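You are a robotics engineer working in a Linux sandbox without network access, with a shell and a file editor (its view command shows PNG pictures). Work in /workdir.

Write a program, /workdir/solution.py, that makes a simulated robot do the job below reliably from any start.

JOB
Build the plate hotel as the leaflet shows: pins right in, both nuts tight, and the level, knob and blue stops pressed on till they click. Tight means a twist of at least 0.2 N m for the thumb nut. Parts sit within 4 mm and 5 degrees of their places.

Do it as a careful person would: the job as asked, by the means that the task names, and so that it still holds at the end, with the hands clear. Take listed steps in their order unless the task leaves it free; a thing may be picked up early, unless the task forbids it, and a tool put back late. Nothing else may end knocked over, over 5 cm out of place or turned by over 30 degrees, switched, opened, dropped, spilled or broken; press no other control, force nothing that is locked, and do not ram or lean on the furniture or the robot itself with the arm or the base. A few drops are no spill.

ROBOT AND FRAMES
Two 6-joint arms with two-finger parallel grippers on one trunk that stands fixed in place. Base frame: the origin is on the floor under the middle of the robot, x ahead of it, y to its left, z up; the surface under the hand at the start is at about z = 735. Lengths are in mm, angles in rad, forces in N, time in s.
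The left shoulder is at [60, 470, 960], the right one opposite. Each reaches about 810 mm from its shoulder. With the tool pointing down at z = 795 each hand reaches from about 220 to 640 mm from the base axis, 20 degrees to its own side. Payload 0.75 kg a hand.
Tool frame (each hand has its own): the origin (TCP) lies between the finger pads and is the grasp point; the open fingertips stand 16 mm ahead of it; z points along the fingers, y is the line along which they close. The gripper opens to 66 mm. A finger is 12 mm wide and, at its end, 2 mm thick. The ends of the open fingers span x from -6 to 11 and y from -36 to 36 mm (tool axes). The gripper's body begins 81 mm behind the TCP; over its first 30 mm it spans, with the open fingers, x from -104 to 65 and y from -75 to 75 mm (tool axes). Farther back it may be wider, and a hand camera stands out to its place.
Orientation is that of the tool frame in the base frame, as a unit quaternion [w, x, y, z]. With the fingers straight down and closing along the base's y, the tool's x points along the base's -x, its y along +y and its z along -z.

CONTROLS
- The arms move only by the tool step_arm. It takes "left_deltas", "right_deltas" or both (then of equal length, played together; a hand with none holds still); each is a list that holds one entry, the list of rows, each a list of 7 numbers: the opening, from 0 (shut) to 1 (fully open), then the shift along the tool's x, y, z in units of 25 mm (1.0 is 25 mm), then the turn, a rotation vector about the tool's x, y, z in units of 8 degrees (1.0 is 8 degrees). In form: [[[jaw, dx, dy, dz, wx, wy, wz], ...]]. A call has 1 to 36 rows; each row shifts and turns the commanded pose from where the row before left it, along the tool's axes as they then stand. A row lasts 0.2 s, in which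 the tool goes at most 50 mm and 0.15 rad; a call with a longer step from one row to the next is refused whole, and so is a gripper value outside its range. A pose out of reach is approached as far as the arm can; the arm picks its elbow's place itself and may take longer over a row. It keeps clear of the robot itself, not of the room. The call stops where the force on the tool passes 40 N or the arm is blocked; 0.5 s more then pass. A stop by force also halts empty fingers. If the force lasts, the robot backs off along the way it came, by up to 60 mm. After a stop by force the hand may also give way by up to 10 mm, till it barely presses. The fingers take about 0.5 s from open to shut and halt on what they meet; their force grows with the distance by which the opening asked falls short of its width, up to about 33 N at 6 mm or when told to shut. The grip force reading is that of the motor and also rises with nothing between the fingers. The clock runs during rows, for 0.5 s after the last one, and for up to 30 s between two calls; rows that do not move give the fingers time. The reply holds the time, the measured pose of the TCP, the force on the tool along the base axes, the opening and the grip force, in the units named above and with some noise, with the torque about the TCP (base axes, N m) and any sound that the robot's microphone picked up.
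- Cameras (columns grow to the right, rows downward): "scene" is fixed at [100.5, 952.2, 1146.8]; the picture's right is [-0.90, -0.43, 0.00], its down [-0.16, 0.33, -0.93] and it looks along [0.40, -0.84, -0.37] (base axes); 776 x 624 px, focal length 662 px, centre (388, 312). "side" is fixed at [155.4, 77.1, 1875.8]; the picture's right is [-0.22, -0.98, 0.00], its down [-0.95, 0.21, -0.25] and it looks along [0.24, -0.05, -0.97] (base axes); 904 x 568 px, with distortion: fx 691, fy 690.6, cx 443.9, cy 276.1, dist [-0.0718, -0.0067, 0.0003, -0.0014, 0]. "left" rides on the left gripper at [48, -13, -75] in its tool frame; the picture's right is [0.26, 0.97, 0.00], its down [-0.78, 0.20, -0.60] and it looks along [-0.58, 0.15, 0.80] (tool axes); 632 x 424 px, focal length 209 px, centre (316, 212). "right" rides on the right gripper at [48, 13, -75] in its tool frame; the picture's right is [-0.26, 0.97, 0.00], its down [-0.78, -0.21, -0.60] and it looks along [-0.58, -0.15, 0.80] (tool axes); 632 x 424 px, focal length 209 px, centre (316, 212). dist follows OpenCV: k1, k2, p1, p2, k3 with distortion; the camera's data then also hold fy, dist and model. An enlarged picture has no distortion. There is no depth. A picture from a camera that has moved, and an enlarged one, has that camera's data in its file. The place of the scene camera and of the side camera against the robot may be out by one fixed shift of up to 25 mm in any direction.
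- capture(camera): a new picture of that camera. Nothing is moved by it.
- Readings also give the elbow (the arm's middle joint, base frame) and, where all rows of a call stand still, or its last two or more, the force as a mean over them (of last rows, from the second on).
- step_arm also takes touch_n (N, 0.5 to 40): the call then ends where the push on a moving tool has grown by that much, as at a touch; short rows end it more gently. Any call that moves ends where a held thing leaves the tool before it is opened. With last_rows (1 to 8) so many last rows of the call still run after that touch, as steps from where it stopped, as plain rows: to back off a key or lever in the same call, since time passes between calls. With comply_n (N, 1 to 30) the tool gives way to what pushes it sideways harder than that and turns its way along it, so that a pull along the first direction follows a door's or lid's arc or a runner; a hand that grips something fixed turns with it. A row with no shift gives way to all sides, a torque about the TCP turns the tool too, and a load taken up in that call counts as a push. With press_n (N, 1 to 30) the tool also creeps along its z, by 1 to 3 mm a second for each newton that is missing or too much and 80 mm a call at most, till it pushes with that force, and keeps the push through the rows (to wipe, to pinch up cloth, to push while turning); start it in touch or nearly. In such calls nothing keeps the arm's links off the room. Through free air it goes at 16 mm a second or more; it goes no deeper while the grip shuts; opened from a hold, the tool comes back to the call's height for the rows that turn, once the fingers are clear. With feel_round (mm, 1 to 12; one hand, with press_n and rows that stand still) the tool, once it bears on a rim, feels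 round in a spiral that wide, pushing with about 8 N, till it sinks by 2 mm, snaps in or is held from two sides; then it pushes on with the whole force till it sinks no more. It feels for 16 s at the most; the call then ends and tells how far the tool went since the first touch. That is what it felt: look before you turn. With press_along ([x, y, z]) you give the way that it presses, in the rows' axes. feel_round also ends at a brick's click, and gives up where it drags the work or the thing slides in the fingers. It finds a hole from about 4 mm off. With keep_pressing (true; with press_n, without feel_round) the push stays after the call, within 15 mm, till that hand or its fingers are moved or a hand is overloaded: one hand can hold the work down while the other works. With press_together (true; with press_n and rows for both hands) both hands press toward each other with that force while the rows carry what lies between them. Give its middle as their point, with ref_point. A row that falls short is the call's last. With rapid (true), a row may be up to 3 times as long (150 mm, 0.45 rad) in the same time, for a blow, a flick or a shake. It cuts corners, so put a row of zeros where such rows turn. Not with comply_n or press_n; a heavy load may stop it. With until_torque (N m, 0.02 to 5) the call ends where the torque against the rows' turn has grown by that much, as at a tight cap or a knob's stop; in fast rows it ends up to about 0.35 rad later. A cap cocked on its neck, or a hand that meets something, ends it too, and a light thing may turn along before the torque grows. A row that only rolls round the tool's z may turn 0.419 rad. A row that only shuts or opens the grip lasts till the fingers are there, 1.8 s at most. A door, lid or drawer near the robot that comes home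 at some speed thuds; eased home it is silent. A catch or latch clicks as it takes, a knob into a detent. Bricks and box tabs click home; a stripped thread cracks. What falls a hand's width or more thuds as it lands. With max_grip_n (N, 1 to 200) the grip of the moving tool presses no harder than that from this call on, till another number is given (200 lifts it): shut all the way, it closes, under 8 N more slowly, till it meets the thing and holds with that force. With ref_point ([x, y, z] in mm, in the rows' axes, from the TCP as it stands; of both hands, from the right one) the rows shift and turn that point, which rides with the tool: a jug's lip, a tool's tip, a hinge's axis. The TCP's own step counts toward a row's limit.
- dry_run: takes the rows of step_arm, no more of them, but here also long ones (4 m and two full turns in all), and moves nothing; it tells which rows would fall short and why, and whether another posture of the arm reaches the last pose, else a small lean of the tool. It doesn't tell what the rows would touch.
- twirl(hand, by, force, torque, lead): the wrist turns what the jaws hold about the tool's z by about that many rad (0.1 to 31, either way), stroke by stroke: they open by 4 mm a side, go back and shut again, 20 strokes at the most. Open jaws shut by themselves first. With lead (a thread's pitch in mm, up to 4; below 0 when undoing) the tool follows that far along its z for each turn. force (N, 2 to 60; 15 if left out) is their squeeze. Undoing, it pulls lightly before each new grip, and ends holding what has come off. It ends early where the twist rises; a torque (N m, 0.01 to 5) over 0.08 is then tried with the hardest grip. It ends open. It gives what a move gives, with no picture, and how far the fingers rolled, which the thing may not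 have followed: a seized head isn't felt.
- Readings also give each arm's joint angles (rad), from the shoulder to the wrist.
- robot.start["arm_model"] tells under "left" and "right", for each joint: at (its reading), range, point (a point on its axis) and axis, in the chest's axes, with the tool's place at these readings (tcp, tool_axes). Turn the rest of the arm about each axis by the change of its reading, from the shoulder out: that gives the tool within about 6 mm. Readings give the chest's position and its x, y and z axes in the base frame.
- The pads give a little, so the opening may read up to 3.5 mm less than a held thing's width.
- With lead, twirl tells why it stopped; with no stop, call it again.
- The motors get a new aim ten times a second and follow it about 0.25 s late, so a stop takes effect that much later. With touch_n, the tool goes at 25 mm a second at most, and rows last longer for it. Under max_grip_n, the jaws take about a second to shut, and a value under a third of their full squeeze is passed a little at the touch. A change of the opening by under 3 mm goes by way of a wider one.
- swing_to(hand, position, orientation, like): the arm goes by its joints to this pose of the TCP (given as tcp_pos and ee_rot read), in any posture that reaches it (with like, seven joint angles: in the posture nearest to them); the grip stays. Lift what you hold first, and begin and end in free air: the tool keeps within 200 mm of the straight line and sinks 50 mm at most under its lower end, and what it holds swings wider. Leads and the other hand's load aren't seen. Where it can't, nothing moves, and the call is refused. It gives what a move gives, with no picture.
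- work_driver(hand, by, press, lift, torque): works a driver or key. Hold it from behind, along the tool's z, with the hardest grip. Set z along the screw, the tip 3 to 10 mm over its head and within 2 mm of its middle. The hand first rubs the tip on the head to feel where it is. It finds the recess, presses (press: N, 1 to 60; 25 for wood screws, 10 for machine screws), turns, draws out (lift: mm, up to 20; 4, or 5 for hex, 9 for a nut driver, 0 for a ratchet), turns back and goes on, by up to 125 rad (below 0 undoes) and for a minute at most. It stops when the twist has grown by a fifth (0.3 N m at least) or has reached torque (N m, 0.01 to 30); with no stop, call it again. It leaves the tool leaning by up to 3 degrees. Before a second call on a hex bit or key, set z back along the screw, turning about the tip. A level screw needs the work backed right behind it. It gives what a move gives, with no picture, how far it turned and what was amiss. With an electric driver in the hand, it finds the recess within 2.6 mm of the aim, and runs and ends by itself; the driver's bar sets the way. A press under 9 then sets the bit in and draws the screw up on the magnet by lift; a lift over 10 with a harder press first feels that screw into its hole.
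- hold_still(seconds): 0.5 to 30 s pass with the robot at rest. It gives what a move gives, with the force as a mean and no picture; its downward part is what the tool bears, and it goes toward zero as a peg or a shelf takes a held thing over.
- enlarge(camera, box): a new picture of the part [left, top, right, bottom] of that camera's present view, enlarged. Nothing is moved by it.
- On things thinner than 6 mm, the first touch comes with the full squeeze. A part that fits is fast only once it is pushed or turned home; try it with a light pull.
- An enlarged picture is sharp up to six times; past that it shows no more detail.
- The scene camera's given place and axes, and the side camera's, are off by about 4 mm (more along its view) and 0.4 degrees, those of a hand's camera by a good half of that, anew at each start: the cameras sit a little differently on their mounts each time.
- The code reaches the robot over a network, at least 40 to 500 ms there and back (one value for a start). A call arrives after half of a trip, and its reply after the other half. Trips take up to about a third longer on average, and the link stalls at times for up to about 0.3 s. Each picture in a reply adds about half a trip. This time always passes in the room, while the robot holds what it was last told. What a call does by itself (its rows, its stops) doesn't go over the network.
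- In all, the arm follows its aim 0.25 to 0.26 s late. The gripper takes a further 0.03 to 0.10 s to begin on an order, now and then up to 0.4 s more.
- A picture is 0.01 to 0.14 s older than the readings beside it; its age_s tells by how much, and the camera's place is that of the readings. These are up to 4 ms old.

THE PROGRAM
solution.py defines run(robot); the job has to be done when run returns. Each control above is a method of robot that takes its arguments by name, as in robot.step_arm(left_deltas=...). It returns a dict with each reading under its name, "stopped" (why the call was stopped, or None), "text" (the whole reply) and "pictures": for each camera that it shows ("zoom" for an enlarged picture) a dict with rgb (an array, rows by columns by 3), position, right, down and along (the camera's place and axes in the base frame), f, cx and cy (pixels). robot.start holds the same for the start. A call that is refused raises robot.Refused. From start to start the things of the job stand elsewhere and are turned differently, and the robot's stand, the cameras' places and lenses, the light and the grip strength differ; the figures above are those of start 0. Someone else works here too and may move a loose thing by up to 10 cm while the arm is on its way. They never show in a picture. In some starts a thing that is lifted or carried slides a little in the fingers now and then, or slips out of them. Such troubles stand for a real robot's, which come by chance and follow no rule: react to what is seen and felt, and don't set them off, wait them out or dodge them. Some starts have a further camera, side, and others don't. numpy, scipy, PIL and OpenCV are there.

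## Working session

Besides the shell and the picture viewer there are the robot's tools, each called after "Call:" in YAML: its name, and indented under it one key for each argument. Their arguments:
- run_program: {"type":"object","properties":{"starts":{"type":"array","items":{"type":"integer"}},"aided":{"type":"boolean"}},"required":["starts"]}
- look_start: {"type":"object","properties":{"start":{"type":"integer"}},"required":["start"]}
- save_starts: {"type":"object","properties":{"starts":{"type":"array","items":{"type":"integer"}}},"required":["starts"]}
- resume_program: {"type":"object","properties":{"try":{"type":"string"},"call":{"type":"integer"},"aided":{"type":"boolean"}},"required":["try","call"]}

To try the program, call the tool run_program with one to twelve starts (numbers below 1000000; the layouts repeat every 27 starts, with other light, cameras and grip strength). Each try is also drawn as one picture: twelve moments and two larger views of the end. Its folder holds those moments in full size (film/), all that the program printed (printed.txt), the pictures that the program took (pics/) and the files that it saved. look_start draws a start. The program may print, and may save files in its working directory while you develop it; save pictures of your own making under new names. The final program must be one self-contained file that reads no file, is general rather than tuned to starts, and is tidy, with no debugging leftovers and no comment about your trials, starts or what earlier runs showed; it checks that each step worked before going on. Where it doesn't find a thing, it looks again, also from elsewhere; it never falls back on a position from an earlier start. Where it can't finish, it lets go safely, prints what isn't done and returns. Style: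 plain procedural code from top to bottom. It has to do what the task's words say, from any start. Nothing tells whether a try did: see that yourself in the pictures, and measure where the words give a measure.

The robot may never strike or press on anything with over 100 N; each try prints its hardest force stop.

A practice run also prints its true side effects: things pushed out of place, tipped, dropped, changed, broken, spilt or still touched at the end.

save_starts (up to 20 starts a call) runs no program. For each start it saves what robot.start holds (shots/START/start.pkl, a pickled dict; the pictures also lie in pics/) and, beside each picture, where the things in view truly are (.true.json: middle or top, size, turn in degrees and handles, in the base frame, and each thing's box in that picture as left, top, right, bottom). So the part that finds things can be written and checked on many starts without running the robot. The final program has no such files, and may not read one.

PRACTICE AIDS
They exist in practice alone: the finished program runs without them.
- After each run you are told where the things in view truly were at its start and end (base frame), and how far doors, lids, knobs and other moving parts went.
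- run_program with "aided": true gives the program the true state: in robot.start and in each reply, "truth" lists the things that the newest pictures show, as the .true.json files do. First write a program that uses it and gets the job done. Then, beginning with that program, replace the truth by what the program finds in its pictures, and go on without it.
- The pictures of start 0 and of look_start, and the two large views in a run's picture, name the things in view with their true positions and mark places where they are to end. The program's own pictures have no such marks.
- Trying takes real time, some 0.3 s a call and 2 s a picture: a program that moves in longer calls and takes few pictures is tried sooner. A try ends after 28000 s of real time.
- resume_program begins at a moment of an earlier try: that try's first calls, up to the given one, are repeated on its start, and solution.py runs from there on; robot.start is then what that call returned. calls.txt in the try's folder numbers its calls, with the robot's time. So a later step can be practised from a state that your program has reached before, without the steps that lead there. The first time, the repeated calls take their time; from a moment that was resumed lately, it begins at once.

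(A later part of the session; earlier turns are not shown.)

```bash
cd /workdir; cat src/g_plan.py src/h_look.py src/i_find.py
```

```text
# ---------------------------------------------------------------- keeping clear
# A body is a pair of a shape and its pose in the room.

def skin_of(shape):
    """Points along the shape's edges, thinned out for distance checks."""
    if not hasattr(shape, "skin"):
        points = np.vstack(shape.corners + [shape.all_samples[:, :3]])
        cell = np.clip(norm(shape.hi - shape.lo) / 40, 3, 12)
        shape.skin = points[np.unique(points // cell, axis=0, return_index=True)[1]]
    return shape.skin


def gather(bodies):
    """Prepares bodies for many distance checks."""
    poses = np.array([T for _, T in bodies]).reshape(-1, 4, 4)
    return Record(bodies=bodies, back=inv(poses), lo=np.array([s.lo for s, _ in bodies]).reshape(-1, 3),
                  hi=np.array([s.hi for s, _ in bodies]).reshape(-1, 3))


def reach_into(shape, points, limit):
    points = points[((points > shape.lo - limit) & (points < shape.hi + limit)).all(1)]
    return min(limit, depth_outside(shape, points).min()) if len(points) else limit


def gap(bodies, obstacles, limit):
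    """The least distance of the bodies from the gathered obstacles, if that is under limit."""
    for shape, T in bodies:
        M = obstacles.back @ T
        middle = M[:, :3, :3] @ middle_of(shape) + M[:, :3, 3]
        half = np.abs(M[:, :3, :3]) @ (shape.hi - shape.lo) / 2 + limit
        for i in np.flatnonzero(((middle + half > obstacles.lo) & (middle - half < obstacles.hi)).all(1)):
            other = obstacles.bodies[i][0]
            limit = reach_into(other, apply(M[i], skin_of(shape)), limit)
            limit = reach_into(shape, apply(inv(M[i]), skin_of(other)), limit)
            if limit <= 0:
                return limit
    return limit


def height_of(bodies):
    return min((skin_of(shape) @ T[2, :3]).min() + T[2, 3] for shape, T in bodies) - TABLE


def finger_bodies(T, width):
    return [(FINGERS[s], T @ shift(0, s * width / 2, 0)) for s in BOTH]


def arm_bodies(arm, q, width):
    """The fingers, the hand and the two limbs."""
    base = place(arm.parent)
    upper, fore, tool = link_poses(arm, q + arm.offsets)
    T = base @ tool @ arm.tool.local
    return finger_bodies(T, width) + [(HAND, T), (LIMB, base @ fore), (LIMB, base @ upper)]


def other_arm(arm):
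    return room.arms[arm is room.arms[0]]


def load_of(arm):
    return [t for t in room.things if rides_on(t, arm.tool)]


def surroundings(arm, without=()):
    """The bodies that this arm has to keep clear of."""
    other = other_arm(arm)
    return ([(shape_of(t), place(t)) for t in room.things
             if not any(rides_on(t, node) for node in (arm.tool, *without))]
            + arm_bodies(other, other.q, other.width))


def moving_bodies(arm, q, width):
    T = true_pose(arm, q) @ inv(place(arm.tool))
    return arm_bodies(arm, q, width)[:4] + [(shape_of(t), T @ place(t)) for t in load_of(arm)]


def clearance(arm, q, width, obstacles, limit):
    bodies = moving_bodies(arm, q, width)
    return gap(bodies, obstacles, min(limit, height_of(bodies)))


def way_is_clear(arm, stops, obstacles, margin):
    """Whether the way through these joint angles keeps the margin, which narrows toward its ends."""
    width = max(arm.jaw, arm.width)
    path = [q for a, b in zip(stops, stops[1:]) for q in steps_between(arm, a, b, 14, 0.09)]
    spare = [clearance(arm, q, width, obstacles, margin) for q in (stops[0], stops[-1])]
    for k in sorted(range(len(path)), key=lambda k: k * 0.618034 % 1):
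        needed = min(margin, spare[0] - 1 + 1.5 * k, spare[1] - 1 + 1.5 * (len(path) - 1 - k))
        if clearance(arm, path[k], width, obstacles, margin) < needed:
            return False
    return True


def raised(arm, q, amounts):
    """q with the shoulder raised and the elbow folded by these angles."""
    return np.clip(q + [0, -amounts[0] - amounts[1] / 2, amounts[1], 0, 0, 0], LOWEST, HIGHEST)


def find_way(arm, goal):
    """Joint angles to pass through on the way to goal, or None."""
    obstacles, chance = gather(surroundings(arm)), np.random.RandomState(0)
    lifts = [(0, 0), (0.12, 0), (0.25, 0), (0.2, 0.4), (0.4, 0.2), (0.55, 0.5)]
    ways = sorted(itertools.product(lifts, lifts), key=np.sum)
    ways += list(chance.uniform((-0.1, -0.4), (0.7, 1.0), (60, 2, 2)))
    for margin, (first, last) in itertools.product((24, 12), ways):
        stops = [arm.q, raised(arm, arm.q, first), raised(arm, goal, last), goal]
        if way_is_clear(arm, stops, obstacles, margin):
            return stops
    return None


def eased(arm, stops):
    """A path through the stops that starts and ends slowly."""
    fine = np.array([stops[0]] + [q for a, b in zip(stops, stops[1:]) for q in steps_between(arm, a, b, 6, 0.02)])
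    moves = np.array([twist_of(inv(tool_pose(arm, a)) @ tool_pose(arm, b)) for a, b in zip(fine, fine[1:])])
    cost = np.r_[0, np.cumsum(np.maximum(norm(moves[:, :3], axis=1) / 40, norm(moves[:, 3:], axis=1) / 0.135) + 1e-9)]
    count = int(cost[-1] + 2.5)
    pace = np.minimum(np.minimum(np.arange(count) + 1, count - np.arange(count) - 0.4), 2.5)
    return list(np.array([np.interp(np.cumsum(pace) / pace.sum() * cost[-1], cost, j) for j in fine.T]).T)


def travel(arm, goal):
    stops = find_way(arm, goal)
    return stops is not None and follow(arm, eased(arm, stops))


def line_to(arm, T, step=8, start=None):
    """Joint angles that take the tool straight to T, or None."""
    start = place(arm.tool) if start is None else start
    move = twist_of(inv(start) @ T)
    count = int(max(norm(move[:3]) / step, norm(move[3:]) / 0.1)) + 1
    path = [joints_for(arm, blend(start, T, (k + 1) / count)) for k in range(count)]
    if any(q is None for q in path) or np.abs(np.diff([path[0]] + path, axis=0)).max() > 0.8:
        return None
    return path


def glide(arm, T, step=8):
    path = line_to(arm, T, step)
    return path is not None and follow(arm, path)


def park(arm):
    goal = np.array([-0.25, -0.6, 1.9, 0, 1.3, 0])
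    if np.abs(arm.q - goal)[:3].max() > 0.1:
        travel(arm, np.r_[goal[:5], arm.q[5]])


def awkwardness(q):
    """A cost for postures near the arm's limits or a straight wrist."""
    near = np.minimum(q - LOWEST, HIGHEST - q)
    return np.square(np.maximum(1 - near / [0.3, 0.2, 0.35, 0.3, 0.35, 0.3], 0)).sum() + 0.1 * abs(q[3])
# ---------------------------------------------------------------- looking

def shoot(arm, part=None):
    """A picture from the hand's camera, or an enlarged part of it."""
    if part is None:
        picture = make_picture(room.robot.capture(camera=arm.name)["pictures"][arm.name])
    else:
        picture = make_picture(room.robot.enlarge(camera=arm.name, box=[int(v) for v in part])["pictures"]["zoom"])
    miss = twist_of(inv(tool_pose(arm, arm.q)) @ picture.pose @ inv(arm.mount))
    J = jacobian(arm, arm.q) * np.array([1, 1, 1, 600, 600, 600])[:, None]
    set_joints(arm, arm.q + J.T @ np.linalg.solve(J @ J.T + 100 * np.eye(6), miss * [1, 1, 1, 600, 600, 600]))
    return picture


def frame_round(arm, points, margin):
    """The part of the camera's view that holds these points and a margin in mm."""
    X = apply(inv(place(arm.camera)), points)
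    X = X[in_picture(arm.lens, X, -60)]
    if not len(X):
        return None
    uv, slack = project(arm.lens, X), margin * arm.lens.f / X[:, 2:]
    lo, hi = np.maximum((uv - slack).min(0), 0), np.minimum((uv + slack).max(0), arm.lens.size)
    half = arm.lens.size * np.clip(((hi - lo) / arm.lens.size).max(), 0.2, 1) / 2
    middle = np.clip((lo + hi) / 2, half, arm.lens.size - half)
    return None if half[0] > 0.42 * arm.lens.size[0] else [*(middle - half), *(middle + half)]


def blockers_for(arm, thing, camera, q=None):
    """What may hide the thing from the arm's camera, as seen from there."""
    other, back = other_arm(arm), inv(camera)
    tool = camera @ inv(arm.camera.local)
    carried = tool @ inv(place(arm.tool))
    found = [(shape, back @ T, 0.8) for shape, T in finger_bodies(tool, arm.width)]
    found += [(shape, back @ T, 8) for shape, T in arm_bodies(other, other.q, other.width)]
    return found + [(shape_of(t), back @ (carried if rides_on(t, arm.tool) else np.eye(4)) @ place(t), 0.3)
                    for t in room.things if t is not thing and t.kind != "unseen"]


def fit_from_coarse(pictures, shape, Z, S, blockers, slack):
    """Fits in ever sharper pictures, starting as wide as the covariance S asks for, up to slack mm."""
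    fit, bodies = Record(pose=Z, cov=S, match=0.0, count=0, score=0.0), [(shape, np.eye(4))]
    sharpest = max(p.f for p in pictures)
    for usable in [p for p in pictures if p.f < 0.4 * sharpest], pictures:
        edges = edges_in_view(usable, bodies, fit.pose, (), 12)
        if len(edges):
            picture = max(usable, key=lambda p: p.f)
            J = edge_geometry(picture, edges, fit.pose)[2]
            doubt = 1.5 * np.sqrt(np.percentile(((J @ fit.cov) * J).sum(1), 80))
            first = np.clip(min(doubt, slack * np.median(norm(J[:, :3], axis=1))), 2.5, 14)
            fit = fit_pose(usable, bodies, fit.pose, S, blockers, np.geomspace(first, 1, 4 if first < 5 else 6), Z)
    return fit


def fit_noise(shape, Z, f):
    """What one fit can be off by, however many edges agree: most along the line of sight."""
    size, middle = norm(shape.hi - shape.lo), middle_of(shape)
    sight = Z[:3, :3].T @ apply(Z, middle)
    blur = 0.08 + 0.25 * norm(sight) / f
    noise = np.diag([blur ** 2] * 3 + [(2 * blur / size) ** 2] * 3)
    noise[:3, :3] += np.outer(sight, sight) * (1.5 * blur / size) ** 2
    return adjoint(shift(middle)) @ noise @ adjoint(shift(middle)).T


def fit_thing(arm, pictures, thing, slack=10):
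    """Fits the thing to the pictures, near where it is believed to be."""
    shape = shape_of(thing)
    Z, H = relative(thing, arm.camera)
    S = H @ room.cov @ H.T + fit_noise(shape, Z, max(p.f for p in pictures))
    fit = fit_from_coarse(pictures, shape, Z, S, blockers_for(arm, thing, place(arm.camera)), slack)
    fit.H, fit.S, fit.change = H, S, twist_of(inv(Z) @ fit.pose)
    fit.surprise = fit.change @ inv(S) @ fit.change
    return fit


def observe(arm, pictures, thing, least=0.55):
    """Whether the thing is where it is believed to be; if so, that is taken in. None if out of sight."""
    fit = fit_thing(arm, pictures, thing)
    if fit.count < 12:
        return None
    if fit.match < least or fit.surprise > 40:
        return False
    correct(fit.H, fit.S, fit.change, fit.cov)
    return True


def calibrate_camera(arm, picture):
    """Finds how the camera sits on the hand, from the fingers in its picture."""
    Z, H = relative(arm.tool, arm.camera)
    S = H @ room.cov @ H.T + np.diag(np.square([0.15, 0.15, 0.2, 0.001, 0.001, 0.001]))
    fit = fit_pose([picture], finger_bodies(np.eye(4), arm.width), Z, S, (), (10, 8, 6, 4, 3, 2, 1.4, 1.4))
    if fit.match > 0.5:
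        correct(H, S, twist_of(inv(Z) @ fit.pose), fit.cov)
    arm.lens = Record(f=picture.f, centre=picture.centre, size=picture.size)


def views_of(arm, point, distance, leans, across):
    """Joint angles that put the point into the clear half of the picture, the handiest first."""
    hold = inv(arm.camera.local @ pose(rot_x(0.45)) @ shift(0, 0, distance))
    found = []
    for lean, heading, roll in itertools.product(radians(leans), range(12), range(12)):
        ray = pose(rot_z(heading * pi / 6) @ rot_y(pi - lean) @ rot_z(roll * pi / 6), point)
        q = joints_for(arm, ray @ hold) if lean > 0 or heading == 0 else None
        if q is not None:
            askew = 0 if across is None else 1 - ray[:3, 0] @ across
            found.append((awkwardness(q) + 2 * lean + 0.15 * np.abs(q - arm.q).sum() + 6 * askew, q))
    return [q for _, q in sorted(found, key=lambda item: item[0])]


def go_and_view(arm, point, distance, leans=(0, 15, 30, 45), across=None):
    """Brings the camera to where it sees the point, the picture's right along across if that is given."""
    obstacles = gather(surroundings(arm))
    for q in views_of(arm, point, distance, leans, across):
        if clearance(arm, q, max(arm.jaw, arm.width), obstacles, 30) >= 30 and travel(arm, q):
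            return True
    return False


def shoot_clear_half(arm):
    width, height = arm.lens.size
    return [shoot(arm, (left * width, 0, (left + 0.55) * width, 0.55 * height)) for left in (0, 0.45)]
# ---------------------------------------------------------------- finding things on the table

KIT = {"foot": 1, "leaflet": 1, "nest": 4, "upright": 2, "bar": 1, "holder with target": 1,
       "knob": 1, "level": 1, "pin": 2, "stop": 4, "post": 1, "nut": 2}
COLOURS = {"knob": "red", "level": "green", "pin": "yellow", "stop": "blue", "post": "dark", "nut": "dark"}
SEARCH = {"foot": ((0, 2 * pi), [0]), "leaflet": ((-2, -1.1), [0]), "bar": ((0, pi), [0]),
          **dict.fromkeys(("nest", "upright"), ((0, pi), [0, pi])),
          "pin": ((0, pi), [a + b for a in (0, pi) for b in (0, 0.4, -0.4)]),
          **dict.fromkeys(("post", "holder with target"), ((0, pi), [0, 0.5, -0.5]))}
WHOLE_TABLE = 530, 0, 750


def ramp(value, lo, hi):
    return np.clip((value - lo) / (hi - lo), 0, 1).astype(np.float32)


def table_points(arm, uv):
    """Where the rays through these pixels meet the table's plane; far away for those that miss it."""
    camera = place(arm.camera)
    rays = np.c_[(uv - arm.lens.centre) / arm.lens.f, np.ones(len(uv))] @ camera[:3, :3].T
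    return camera[:3, 3] + rays * (camera[2, 3] - TABLE) / np.maximum(-rays[:, 2:], 0.05)


def colour_classes(tone, bench):
    """How well each pixel fits each class of colour, judged against the blue of the table."""
    red, green, blue = np.moveaxis(tone, 2, 0)
    light, warm, fresh = (red + green + blue) / 3, red - blue, green - (red + blue) / 2
    bluish = bench & (warm < np.percentile(warm[bench], 12) + 0.07)
    warm, fresh = warm - np.median(warm[bluish]), fresh - np.median(fresh[bluish])
    plain = (bench & (np.abs(warm) < 0.07)).astype(np.float32)
    total, weight = [cv2.blur(m, (121, 121)) for m in (plain * light, plain)]
    light = light - (total + 0.02 * np.median(light[bluish])) / (weight + 0.02)
    table = ramp(np.abs(warm), 0.17, 0.09) * ramp(light, 0.3, 0.15) * ramp(light, -0.9, -0.6)
    return dict(table=table, solid=1 - table, blue=ramp(warm, -0.1, -0.3),
                dark=ramp(light, -0.25, -0.55) * ramp(warm, 0, 0.12) * ramp(warm, 0.8, 0.6),
                red=ramp(warm, 0.5, 0.8) * ramp(fresh, -0.08, -0.2),
                green=ramp(warm, 0.15, 0.35) * ramp(fresh - 0.5 * warm, -0.17, -0.08) * ramp(fresh, 0.04, 0.12),
                yellow=ramp(warm, 0.4, 0.65) * ramp(fresh, -0.06, 0.04) * ramp(fresh - 0.5 * warm, -0.08, -0.17))


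def colour_maps(arm, pictures):
    """The classes of colour over the camera's whole view; "free" marks where the table could show."""
    camera, size = place(arm.camera), tuple(int(v) for v in arm.lens.size)
    uv = np.stack(np.meshgrid(np.arange(1.5, size[0], 4), np.arange(1.5, size[1], 4)), -1)
    points = table_points(arm, uv.reshape(-1, 2))
    free = unhidden(apply(inv(camera), points + 2 * EZ), blockers_for(arm, None, camera))
    bench = free & (np.abs(points[:, :2] - (530, 0)) < (360, 620)).all(1)
    free, bench = [cv2.resize(m.reshape(uv.shape[:2]).astype(np.uint8), size) > 0 for m in (free, bench)]
    maps = {"free": np.zeros(size[::-1], np.float32)}
    for picture in pictures:
        scale = arm.lens.f / picture.f
        M = np.c_[np.eye(2) * scale, arm.lens.centre - picture.centre * scale]
        tone = cv2.warpAffine(picture.tone, M, size, flags=cv2.INTER_NEAREST)
        shown = tone[..., 0] > 0
        if (shown & bench).sum() > 500:
            for name, image in dict(colour_classes(tone, shown & bench), free=free).items():
                maps.setdefault(name, 0 * maps["free"])[shown] = image[shown]
    return maps


def probes_of(kind, rest):
    """Pairs of a colour and points of a resting thing that show it: first inside it, then beside it."""
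    shape, back = KINDS[kind].shape, inv(rest)
    large = kind in ("foot", "leaflet")
    margin, top = (7, 70) if large else (5, np.inf)
    points = np.random.RandomState(0).uniform(shape.lo - 2 * margin, shape.hi + 2 * margin, (20000, 3))
    depth, feet = depth_outside(shape, points), apply(back, apply(rest, points) * (1, 1, 0))
    covered = sight_blocked(shape, apply(back, 1e4 * EZ), feet, 0.8 * margin).any(1)
    rim = np.minimum(points - shape.lo, shape.hi - points)[:, shape.hi - shape.lo > 100].min(1, initial=99)
    points = apply(rest, points)
    low = (points[:, 2] > 0) & (points[:, 2] < top)
    inside = points[(depth < -1) & low & ((rim > 5) & (rim < 16) if large else True)]
    beside = points[(depth > margin) & (depth < 1.5 * margin) & low & ~covered]
    probes = [(COLOURS.get(kind, "solid"), inside[:40]), ("table", beside[:40])]
    return probes + [("dark", points[(depth < 0) & (points[:, 2] > 22)][:24])] * (kind == "foot")


def map_values(arm, image, points):
    """The image's values at rows of points in the room; zero outside it."""
    uv = project(arm.lens, apply(inv(place(arm.camera)), points)).astype(np.float32)
    return np.vstack([cv2.remap(image, uv[k:k + 30000], None, cv2.INTER_NEAREST) for k in range(0, len(uv), 30000)])


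def likely_spots(arm, maps, probes, turns, near, count):
    """The places and turns on the table where the probes best fit the colours; near is (x, y, radius)."""
    colour, inside = probes[0]
    size = norm(inside[:, :2], axis=1).max()
    step = np.clip(size / 20, 2.5, 7)
    grid = np.stack(np.meshgrid(*[np.arange(c - near[2], c + near[2], step) for c in near[:2]], [TABLE]), -1)
    grid = grid.reshape(-1, 3)
    nearby = cv2.dilate(maps[colour] * maps["free"], np.ones((9, 9) if size > 90 else (1, 1)))
    grid = grid[(np.abs(grid[:, :2] - (530, 0)) < (360, 720)).all(1)
                & (map_values(arm, nearby, grid[:, None] + np.percentile(inside[:, 2], 25) * EZ)[:, 0] > 0.4)]
    if not len(grid):
        return []
    turns = np.arange(*turns, np.clip(2.2 * step / size, 0.07, 0.4))
    scores = np.ones((len(turns), len(grid)))
    for colour, points in probes:
        image = (maps[colour] - 0.6) * maps["free"]
        scores *= [1 + map_values(arm, image, grid[:, None] + points @ rot_z(a).T).mean(1) / 0.6 for a in turns]
    found = []
    while len(found) < count and scores.max() > 1.25:
        a, k = np.unravel_index(scores.argmax(), scores.shape)
        found.append(pose(rot_z(turns[a]), grid[k]))
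        scores[:, norm(grid - grid[k], axis=1) < 20 + size / 3] = 0
    return found


def set_on_table(thing, T, doubt):
    """Believes the thing to rest at T, give or take doubt in mm and a hundredth of that in rad."""
    thing.parent, thing.local = None, T
    level = [5, 0.04, 0.04] if thing.kind == "leaflet" else [0.3, 0.003, 0.003]
    loosen(thing, spread_at(upright_frame(thing), [doubt, doubt, *level, doubt / 100]), 0)


def rate_guess(arm, pictures, maps, thing, spot, rest, probes):
    """Fits the thing as resting near the spot; the fit's merit is zero if it is not there."""
    kind, shape = thing.kind, shape_of(thing)
    set_on_table(thing, spot @ rest, 30)
    fit = fit_thing(arm, pictures, thing, np.clip(norm(shape.hi) / 20, 3, 10))
    fit.guess, T = thing.local, thing.local @ twist_pose(fit.change)
    inside, beside = [apply(T @ inv(rest), points)[None] for _, points in probes[:2]]
    shown = map_values(arm, maps["free"], np.hstack([inside, beside])).mean()
    filled = map_values(arm, maps[probes[0][0]], inside).mean()
    others = gather([(shape_of(t), place(t)) for t in room.things if t.kind not in ("unseen", "stand")])
    sound = (fit.match > 0.72 and fit.count > 15 and fit.surprise < 30 and filled > 0.45 * shown
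             and shown > {"foot": 0.6, "leaflet": 0.6, "nest": 0.75, "upright": 0.75}.get(kind, 0.93)
             and gap([(shape, T)], others, 0) > -4)
    fit.merit = sound * fit.match ** 2 * fit.score
    if room.verbose: print('   ',kind, spot[:2, 3], round(yaw_of(spot), 2), 'match',round(fit.match, 2), fit.count, round(fit.score), 'sur',round(fit.surprise, 1),'shown', round(shown, 2),'filled',round(filled,2),sound)
    return fit


def find_in_view(arm, pictures, maps, thing, near=WHOLE_TABLE):
    """Looks for a missing thing in these pictures."""
    kind, rest = thing.kind, KINDS[thing.kind].rest
    probes = probes_of(kind, rest)
    turns, flips = SEARCH.get(kind, ((0, 0.01), [0]))
    for spot in likely_spots(arm, maps, probes, turns, near, 3):
        best = max((rate_guess(arm, pictures, maps, thing, spot @ pose(rot_z(a)), rest, probes) for a in flips),
                   key=lambda fit: fit.merit)
        if best.merit > 0:
            set_on_table(thing, best.guess, 30)
            correct(best.H, best.S, best.change, best.cov)
            room.missing.remove(thing)
            room.things.append(thing)
            return True
    return False


def lose(thing):
    room.things.remove(thing)
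    room.missing.append(thing)


def study(arm, pictures):
    """Follows up the known things in these pictures and looks for the missing ones."""
    for thing in sorted(room.things, key=lambda t: -norm(shape_of(t).hi)):
        if thing.kind in KIT and thing.kind != "leaflet":
            observe(arm, pictures, thing, 0.65)
    for kind in KIT:
        for thing in [t for t in room.missing if t.kind == kind]:
            maps = colour_maps(arm, pictures)
            if "table" not in maps or not find_in_view(arm, pictures, maps, thing):
                break


SURVEY = [((480, 130), 430, (0, 15, 30), 0), ((330, 280), 420, (0, 15), 0), ((660, 280), 400, (0, 15, 30), 0),
          ((470, 60), 300, (45,), 1), ((470, 60), 300, (45,), -1)]
SECOND_LOOKS = [((x, y), 330, (0, 15, 30), quarter) for quarter in (0, 2)
                for x, y in ((700, 480), (300, 480), (500, 450), (290, 80), (720, 100), (520, 200))]


def scan(arm, views, needed=None):
    """Studies the table from these views on the arm's side, all of them or while needed() holds."""
    for (x, y), distance, leans, quarter in views:
        if needed is None or needed():
            arm.jaw = OPEN
            across = rot_z(arm.side * quarter * pi / 2) @ EY
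            if go_and_view(arm, (x, -arm.side * y, TABLE), distance, leans, across):
                study(arm, shoot_clear_half(arm))


def look_for(kinds):
    """Searches the table for the missing things of these kinds."""
    def needed():
        return any(t.kind in kinds for t in room.missing)
    for views, arm in itertools.product((SECOND_LOOKS[:6], SURVEY[:3] + SECOND_LOOKS[6:]), room.arms[::-1]):
        if needed():
            park(other_arm(arm))
            scan(arm, views, needed)
    return not needed()


def survey():
    """Finds the kit and, from seeing it in many postures, the arms' offsets."""
    unseen = add_thing("unseen", None, np.eye(4))
    for arm in room.arms:
        park(other_arm(arm))
        scan(arm, SURVEY)
    look_for(KIT)
    room.things.remove(unseen)
```

```bash
cd /workdir; cat src/j_grip.py src/k_work.py
```

```text
# ---------------------------------------------------------------- choosing a grip
# A seat says where a kind of part belongs in a parent. The part enters along the seat's way,
# by its depth, and waits for that at the stage.

BACK_OFF, SPARE, LOW_LEAN = 65, 14, radians(70)


def make_seat(kind, parent, at, depth, force, way=-EZ, aside=None):
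    stage = -way * (depth + 28) if aside is None else aside - way * (depth + 8)
    return Record(kind=kind, parent=parent, local=shift(at), depth=depth, force=force, way=way, stage=stage)


def seat_pose(seat):
    return seat.local if seat.parent is None else place(seat.parent) @ seat.local


@functools.cache
def grips_of(kind):
    """The tool's poses on the part, each with the width that it grips."""
    found = []
    for (point, across, width), angle, flip in itertools.product(KINDS[kind].grips, np.arange(48) * pi / 24, BOTH):
        along, closing = turn(across * angle) @ -EZ, flip * across
        R, rest = np.c_[np.cross(closing, along), closing, along], KINDS[kind].rest
        grip = pose(R, point - R @ PAD)
        grip = shift(rest[2, :3] * max(0, 2.5 - TABLE - height_of(finger_bodies(rest @ grip, width)))) @ grip
        if ((len(KINDS[kind].turns) != 24 or angle < pi) and lean_of(rest @ grip) < LOW_LEAN and gap(
                finger_bodies(grip, width + 5) + [(HAND, grip)], gather([(KINDS[kind].shape, np.eye(4))]), 1) > 0):
            found.append((grip, width))
    return found


def lean_of(T):
    return np.arccos(np.clip(-T[2, 2], -1, 1))


def reach_through(arm, poses):
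    """The joint angles for these tool poses and their awkwardness, if they join up."""
    path = []
    for T in poses:
        path.append(joints_for(arm, T))
        if path[-1] is None or np.abs(path[-1] - path[0]).max() > 1.1:
            return None
    return Record(poses=poses, path=path, cost=max(awkwardness(q) for q in path))


def pick_options(arm, T, kind, grip):
    """Ways to take a part at T by this grip: tool poses for gripping, coming and lifting."""
    found = []
    for symmetry in KINDS[kind].turns:
        tool = T @ symmetry @ grip
        if lean_of(tool) < LOW_LEAN:
            option = reach_through(arm, [tool, tool @ shift(0, 0, -BACK_OFF), shift(0, 0, 45) @ tool])
            if option:
                option.symmetry = symmetry
                option.cost += 0.6 * lean_of(tool) ** 2
                found.append(option)
    return sorted(found, key=lambda option: option.cost)


def seat_options(arm, seat, grip):
    """Ways to seat a part by this grip: tool poses for seated, leaving and waiting at the stage."""
    found, goal = [], seat_pose(seat)
    least, most = (0, LOW_LEAN) if seat.parent is None else KINDS[seat.kind].tilts
    for symmetry in KINDS[seat.kind].turns:
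        tool = goal @ symmetry @ grip
        if least <= lean_of(tool) <= most:
            option = reach_through(arm, [tool, tool @ shift(0, 0, -50), shift(goal[:3, :3] @ seat.stage) @ tool])
            if option:
                option.symmetry = symmetry
                found.append(option)
    return sorted(found, key=lambda option: option.cost)


def crowding(arm, option, width, obstacles):
    """A cost for passing close to things; infinite if the hand would touch one."""
    q, cost = option.path, 0
    for angles in q[0], (q[0] + q[1]) / 2, q[1], q[2]:
        bodies = arm_bodies(arm, angles, min(width + SPARE, OPEN))
        tips, hand = gap(bodies[:2], obstacles, 9), gap(bodies[2:4], obstacles, min(20, height_of(bodies[2:4])))
        if tips < 2 or hand < 7 or height_of(bodies[:2]) < 2:
            return np.inf
        cost = max(cost, (9 - tips) / 5 + (20 - hand) / 12)
    return cost


def seen_near(arm, shape, T, point, blockers):
    """How many of the shape's edge samples near a point show; all as seen from the camera."""
    edges = edges_in_view([arm.lens], [(shape, np.eye(4))], T, blockers, 1)
    return (norm(apply(T, edges[:, :3]) - point, axis=1) < 35).sum()


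def blindness(arm, seat, option, grip, width):
    """A cost for not seeing the seat and the part's leading end from the stage."""
    if seat.parent is None:
        return 0
    back, shape, goal = inv(option.poses[2] @ arm.camera.local), KINDS[seat.kind].shape, seat_pose(seat)
    fingers = [(s, back @ T, 0.8) for s, T in finger_bodies(option.poses[2], width)]
    others = [(shape_of(t), back @ place(t), 0.3) for t in room.things if t.built and t is not seat.parent]
    part, tip = back @ option.poses[2] @ inv(grip), leading_end(seat.kind)
    counts = [seen_near(arm, shape, part, apply(part, tip), fingers),
              seen_near(arm, shape_of(seat.parent), back @ place(seat.parent),
                        apply(back @ goal, tip - seat.depth * seat.way), fingers + others + [(shape, part, 0.3)])]
    return sum(1.5 * np.exp(-count / 25) for count in counts)


def leading_end(kind):
    return np.array({"nest": (0, 83, 0), "pin": (0, 29, 0)}.get(kind, (0, 0, 0)), float)


def best_of(options, penalty):
    """The cheapest of options that are sorted by cost, once a penalty is added."""
    best = None
    for option in options:
        if best is not None and option.cost >= best.total - 0.15:
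            break
        option.total = option.cost + penalty(option)
        if option.total < (np.inf if best is None else best.total):
            best = option
    return best


def plan_move(parts, seats, bound=np.inf):
    """The best way to bring one of the parts into one of the seats, or None."""
    kind, drafts, best = parts[0].kind, [], None
    for arm, (grip, width) in itertools.product(room.arms, grips_of(kind)):
        puts = [(seat, seat_options(arm, seat, grip)) for seat in seats]
        if any(options for _, options in puts):
            for part in parts:
                picks = pick_options(arm, place(part), kind, grip)
                drafts += [Record(cost=picks[0].cost + options[0].cost, arm=arm, grip=grip, width=width, part=part,
                                  seat=seat, picks=picks, puts=options) for seat, options in puts if picks and options]
    for plan in sorted(drafts, key=lambda plan: plan.cost):
        if plan.cost >= bound - 0.15:
            break
        arm, obstacles = plan.arm, gather([(shape_of(t), place(t)) for t in room.things if t is not plan.part])
        plan.put = best_of(plan.puts, lambda option: crowding(arm, option, plan.width, obstacles))
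        plan.pick = plan.put and best_of(plan.picks, lambda option: crowding(arm, option, plan.width, obstacles))
        if plan.pick:
            plan.total = plan.pick.total + plan.put.total + blindness(arm, plan.seat, plan.put, plan.grip, plan.width)
            if plan.total < bound:
                best, bound = plan, plan.total
    return best


def free_spots(part):
    """Seats on the table with room around them, in a mixed order that starts near the part."""
    rest, chance, spots = KINDS[part.kind].rest, np.random.RandomState(len(room.log)), []
    obstacles = gather([(shape_of(t), place(t)) for t in room.things if t is not part])
    for x, y, yaw in chance.uniform((280, -480, -pi), (640, 480, pi), (500, 3)):
        spot = make_seat(part.kind, None, (0, 0, 0), 0, 0, -rest[2, :3])
        spot.local = pose(rot_z(yaw), (x, y, TABLE)) @ rest
        if gap([(shape_of(part), spot.local)], obstacles, 18) >= 18:
            spots.append(spot)
    return sorted(spots, key=lambda spot: norm(spot.local[:3, 3] - centre_of(part)) * chance.uniform(0.2, 1) + 200
                  * chance.uniform())


def plan_by_table(parts, seats, bound):
    """The first of two moves that bring a part to a seat by way of the table and cost less than bound."""
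    best = None
    for count, (part, spot) in enumerate(pair for pairs in zip(*[[(p, s) for s in free_spots(p)] for p in parts])
                                         for pair in pairs):
        if count > (25 if best or bound < np.inf else 150):
            break
        lying, part.local = part.local, spot.local
        second = plan_move([part], seats, bound)
        part.local = lying
        first = second and plan_move([part], [spot], bound - second.total)
        if first:
            best, bound = first, first.total + second.total
    return best


def plan_next(parts, seats):
    direct = plan_move(parts, seats)
    if direct and direct.total < 4.5:
        return direct
    return plan_by_table(parts, seats, direct.total - 1.5 if direct else np.inf) or direct
# ---------------------------------------------------------------- taking a part and fitting it

SNAP_FITS = "knob", "stop", "level"


def look_over(arm, points, margin):
    """The camera's whole view and, if the points fill little of it, an enlargement of them."""
    part = frame_round(arm, points, margin)
    return [shoot(arm)] + ([] if part is None else [shoot(arm, part)])


def play_of(thing):
    """The covariance by which the thing may stray without being noticed."""
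    if thing.parent is None:
        return spread_at(upright_frame(thing), [1.5, 1.5, 0.05, 0.001, 0.001, 0.015])
    if thing.built:
        return spread_at(shift(leading_end(thing.kind)), [0.4, 0.4, 0.6, 0.015, 0.015, 0.015])
    return spread_at(inv(thing.local) @ shift(PAD), [1.5, 0.1, 1.5, 0.006, 0.06, 0.006])


def follow_up(arm, pictures, thing, least=0.55):
    """Observes a thing that may have strayed, and takes it to have strayed no more than it must."""
    before, fits = room.cov, []
    for scale in (0.08, 1, 3.5):
        room.cov = before.copy()
        loosen(thing, play_of(thing) * scale ** 2)
        fit = fit_thing(arm, pictures, thing)
        if fit.count < 12:
            room.cov = before
            return None
        if fit.match >= least and fit.surprise < 25:
            fits.append((fit, room.cov))
    for fit, room.cov in fits:
        if fit.score > 0.95 * max(other.score for other, _ in fits):
            correct(fit.H, fit.S, fit.change, fit.cov)
            return True
    room.cov = before
    return False


def steer(arm, goal, point=PAD, tolerance=0.7, tries=3):
    """Brings the tool to the goal, till this point of it is within the tolerance."""
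    for _ in range(tries):
        if norm(apply(goal, point) - apply(place(arm.tool), point)) > tolerance and not glide(arm, goal):
            return False
    return True


def holds(arm, width):
    return max(width - 5, 1.2) < arm.width < width + 4


def close_on(arm, part, grip, width):
    """Shuts the fingers; they centre and square the part between them."""
    set_jaw(arm, 0)
    if not holds(arm, width):
        return False
    hand_over(part, arm.tool)
    pads = inv(part.local) @ shift(PAD)
    loosen(part, spread_at(pads, [0.3, 2.5, 0.3, 0.04, 0.01, 0.06]))
    measure(part, arm.tool, inv(grip), spread_at(pads, [30, 0.15, 30, 0.006, 1, 0.006]))
    return True


def let_go(arm, width):
    """Opens the fingers, leaves what they held where it is and backs away."""
    set_jaw(arm, min(width + SPARE - 2, OPEN))
    return glide(arm, place(arm.tool) @ shift(0, 0, -50))


def take(plan):
    """Picks the part up. If it is not where it was, it is marked as missing."""
    arm, part = plan.arm, plan.part
    park(other_arm(arm))
    arm.jaw = min(plan.width + SPARE, OPEN)
    if not travel(arm, plan.pick.path[1]):
        return False
    if not follow_up(arm, look_over(arm, apply(place(part), skin_of(shape_of(part))), 10), part, 0.6):
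        lose(part)
        return False
    grip = plan.pick.symmetry @ plan.grip
    goal = place(part) @ grip
    if not (glide(arm, goal @ shift(0, 0, -12), 14) and steer(arm, goal, PAD, 1.2) and close_on(arm, part, grip, plan.width)):
        let_go(arm, plan.width)
        return False
    glide(arm, shift(0, 0, 45) @ place(arm.tool))
    follow_up(arm, look_over(arm, apply(place(part), skin_of(shape_of(part))), 6), part)
    return True


def tool_at(plan, offset):
    """The tool's pose that holds the part at this offset from its seat."""
    return seat_pose(plan.seat) @ shift(offset) @ plan.put.symmetry @ inv(plan.part.local @ plan.pick.symmetry)


def offset_of(plan):
    """Where the part's leading end is, from where it belongs."""
    tip = leading_end(plan.part.kind)
    return apply(inv(seat_pose(plan.seat)) @ place(plan.part), tip) - tip


def still_out(plan):
    return -offset_of(plan) @ plan.seat.way


def look_at_fit(plan):
    """Looks at the part's leading end and at the mouth of its seat."""
    arm, part, seat = plan.arm, plan.part, plan.seat
    tip = leading_end(part.kind)
    points = [apply(place(part), tip), apply(seat_pose(seat), tip - seat.depth * seat.way)]
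    pictures = look_over(arm, points, np.clip(norm(shape_of(part).hi - shape_of(part).lo) / 1.5, 22, 34))
    return [follow_up(arm, pictures, thing) for thing in (part, seat.parent)]


def search_pattern(way, step):
    """Offsets across the way, from the middle outward."""
    a, b = [axis for axis in np.eye(3) if axis @ way == 0]
    rings = [(0, 1), (0, 1), (1, 6), (1.9, 10)]
    return [step * r * (a * cos(2 * pi * 0.382 * k) + b * sin(2 * pi * 0.382 * k)) for r, count in rings for k in range(count)]


def enter(plan):
    """Brings the part's leading end into the mouth of its seat."""
    arm, seat = plan.arm, plan.seat
    for aside in search_pattern(seat.way, 1.2):
        glide(arm, tool_at(plan, aside - seat.way * (seat.depth + 8)))
        look_at_fit(plan)
        tip = apply(plan.part.local, leading_end(plan.part.kind))
        steer(arm, tool_at(plan, aside - seat.way * (seat.depth + 3)), tip, 0.8, 2)
        path = line_to(arm, tool_at(plan, aside - seat.way * (seat.depth - 7)), 2.5)
        if path is None or not holds(arm, plan.width):
            return False
        bear_on(arm, path)
        if still_out(plan) < seat.depth - 3:
            return True
        relax(arm)
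    return False


def push_home(plan):
    """Slides the entered part to the end of its way and presses it there, a snap fit till it clicks."""
    arm, seat, clicks = plan.arm, plan.seat, room.clicks
    snaps = seat.kind in SNAP_FITS
    bear_on(arm, line_to(arm, tool_at(plan, seat.way * 2), 5) or [arm.q])
    for newtons in (8, 13, 19, 26, 33) if snaps else (seat.force,):
        if room.clicks == clicks:
            force = (inv(place(arm.tool)) @ seat_pose(seat))[:3, :3] @ seat.way * newtons
            press(arm, np.r_[force, np.cross(PAD, force)])
    relax(arm)
    return room.clicks > clicks if snaps else still_out(plan) < 2.5


def release(plan):
    """Leaves the part in its seat."""
    part, seat = plan.part, plan.seat
    hand_over(part, seat.parent)
    part.built = seat.parent is not None
    loosen(part, play_of(part))
    home = seat.local @ plan.put.symmetry @ inv(plan.pick.symmetry)
    if part.built:
        measure(part, seat.parent, home, play_of(part))
    else:
        set_on_table(part, shift(*part.local[:2, 3] - home[:2, 3], 0) @ home, 3)
    let_go(plan.arm, plan.width)


def fit(plan):
    arm, seat = plan.arm, plan.seat
    stage = joints_for(arm, tool_at(plan, seat.stage))
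    if stage is None or not travel(arm, stage) or not holds(arm, plan.width):
        return False
    if seat.parent is None:
        steer(arm, tool_at(plan, -4 * seat.way))
        bear_on(arm, line_to(arm, tool_at(plan, 3 * seat.way), 3) or [arm.q])
        relax(arm)
    else:
        look_at_fit(plan)
        if not (enter(plan) and push_home(plan)):
            return False
    release(plan)
    return follow_up(arm, look_over(arm, apply(place(plan.part), skin_of(shape_of(plan.part))), 15), plan.part)
```

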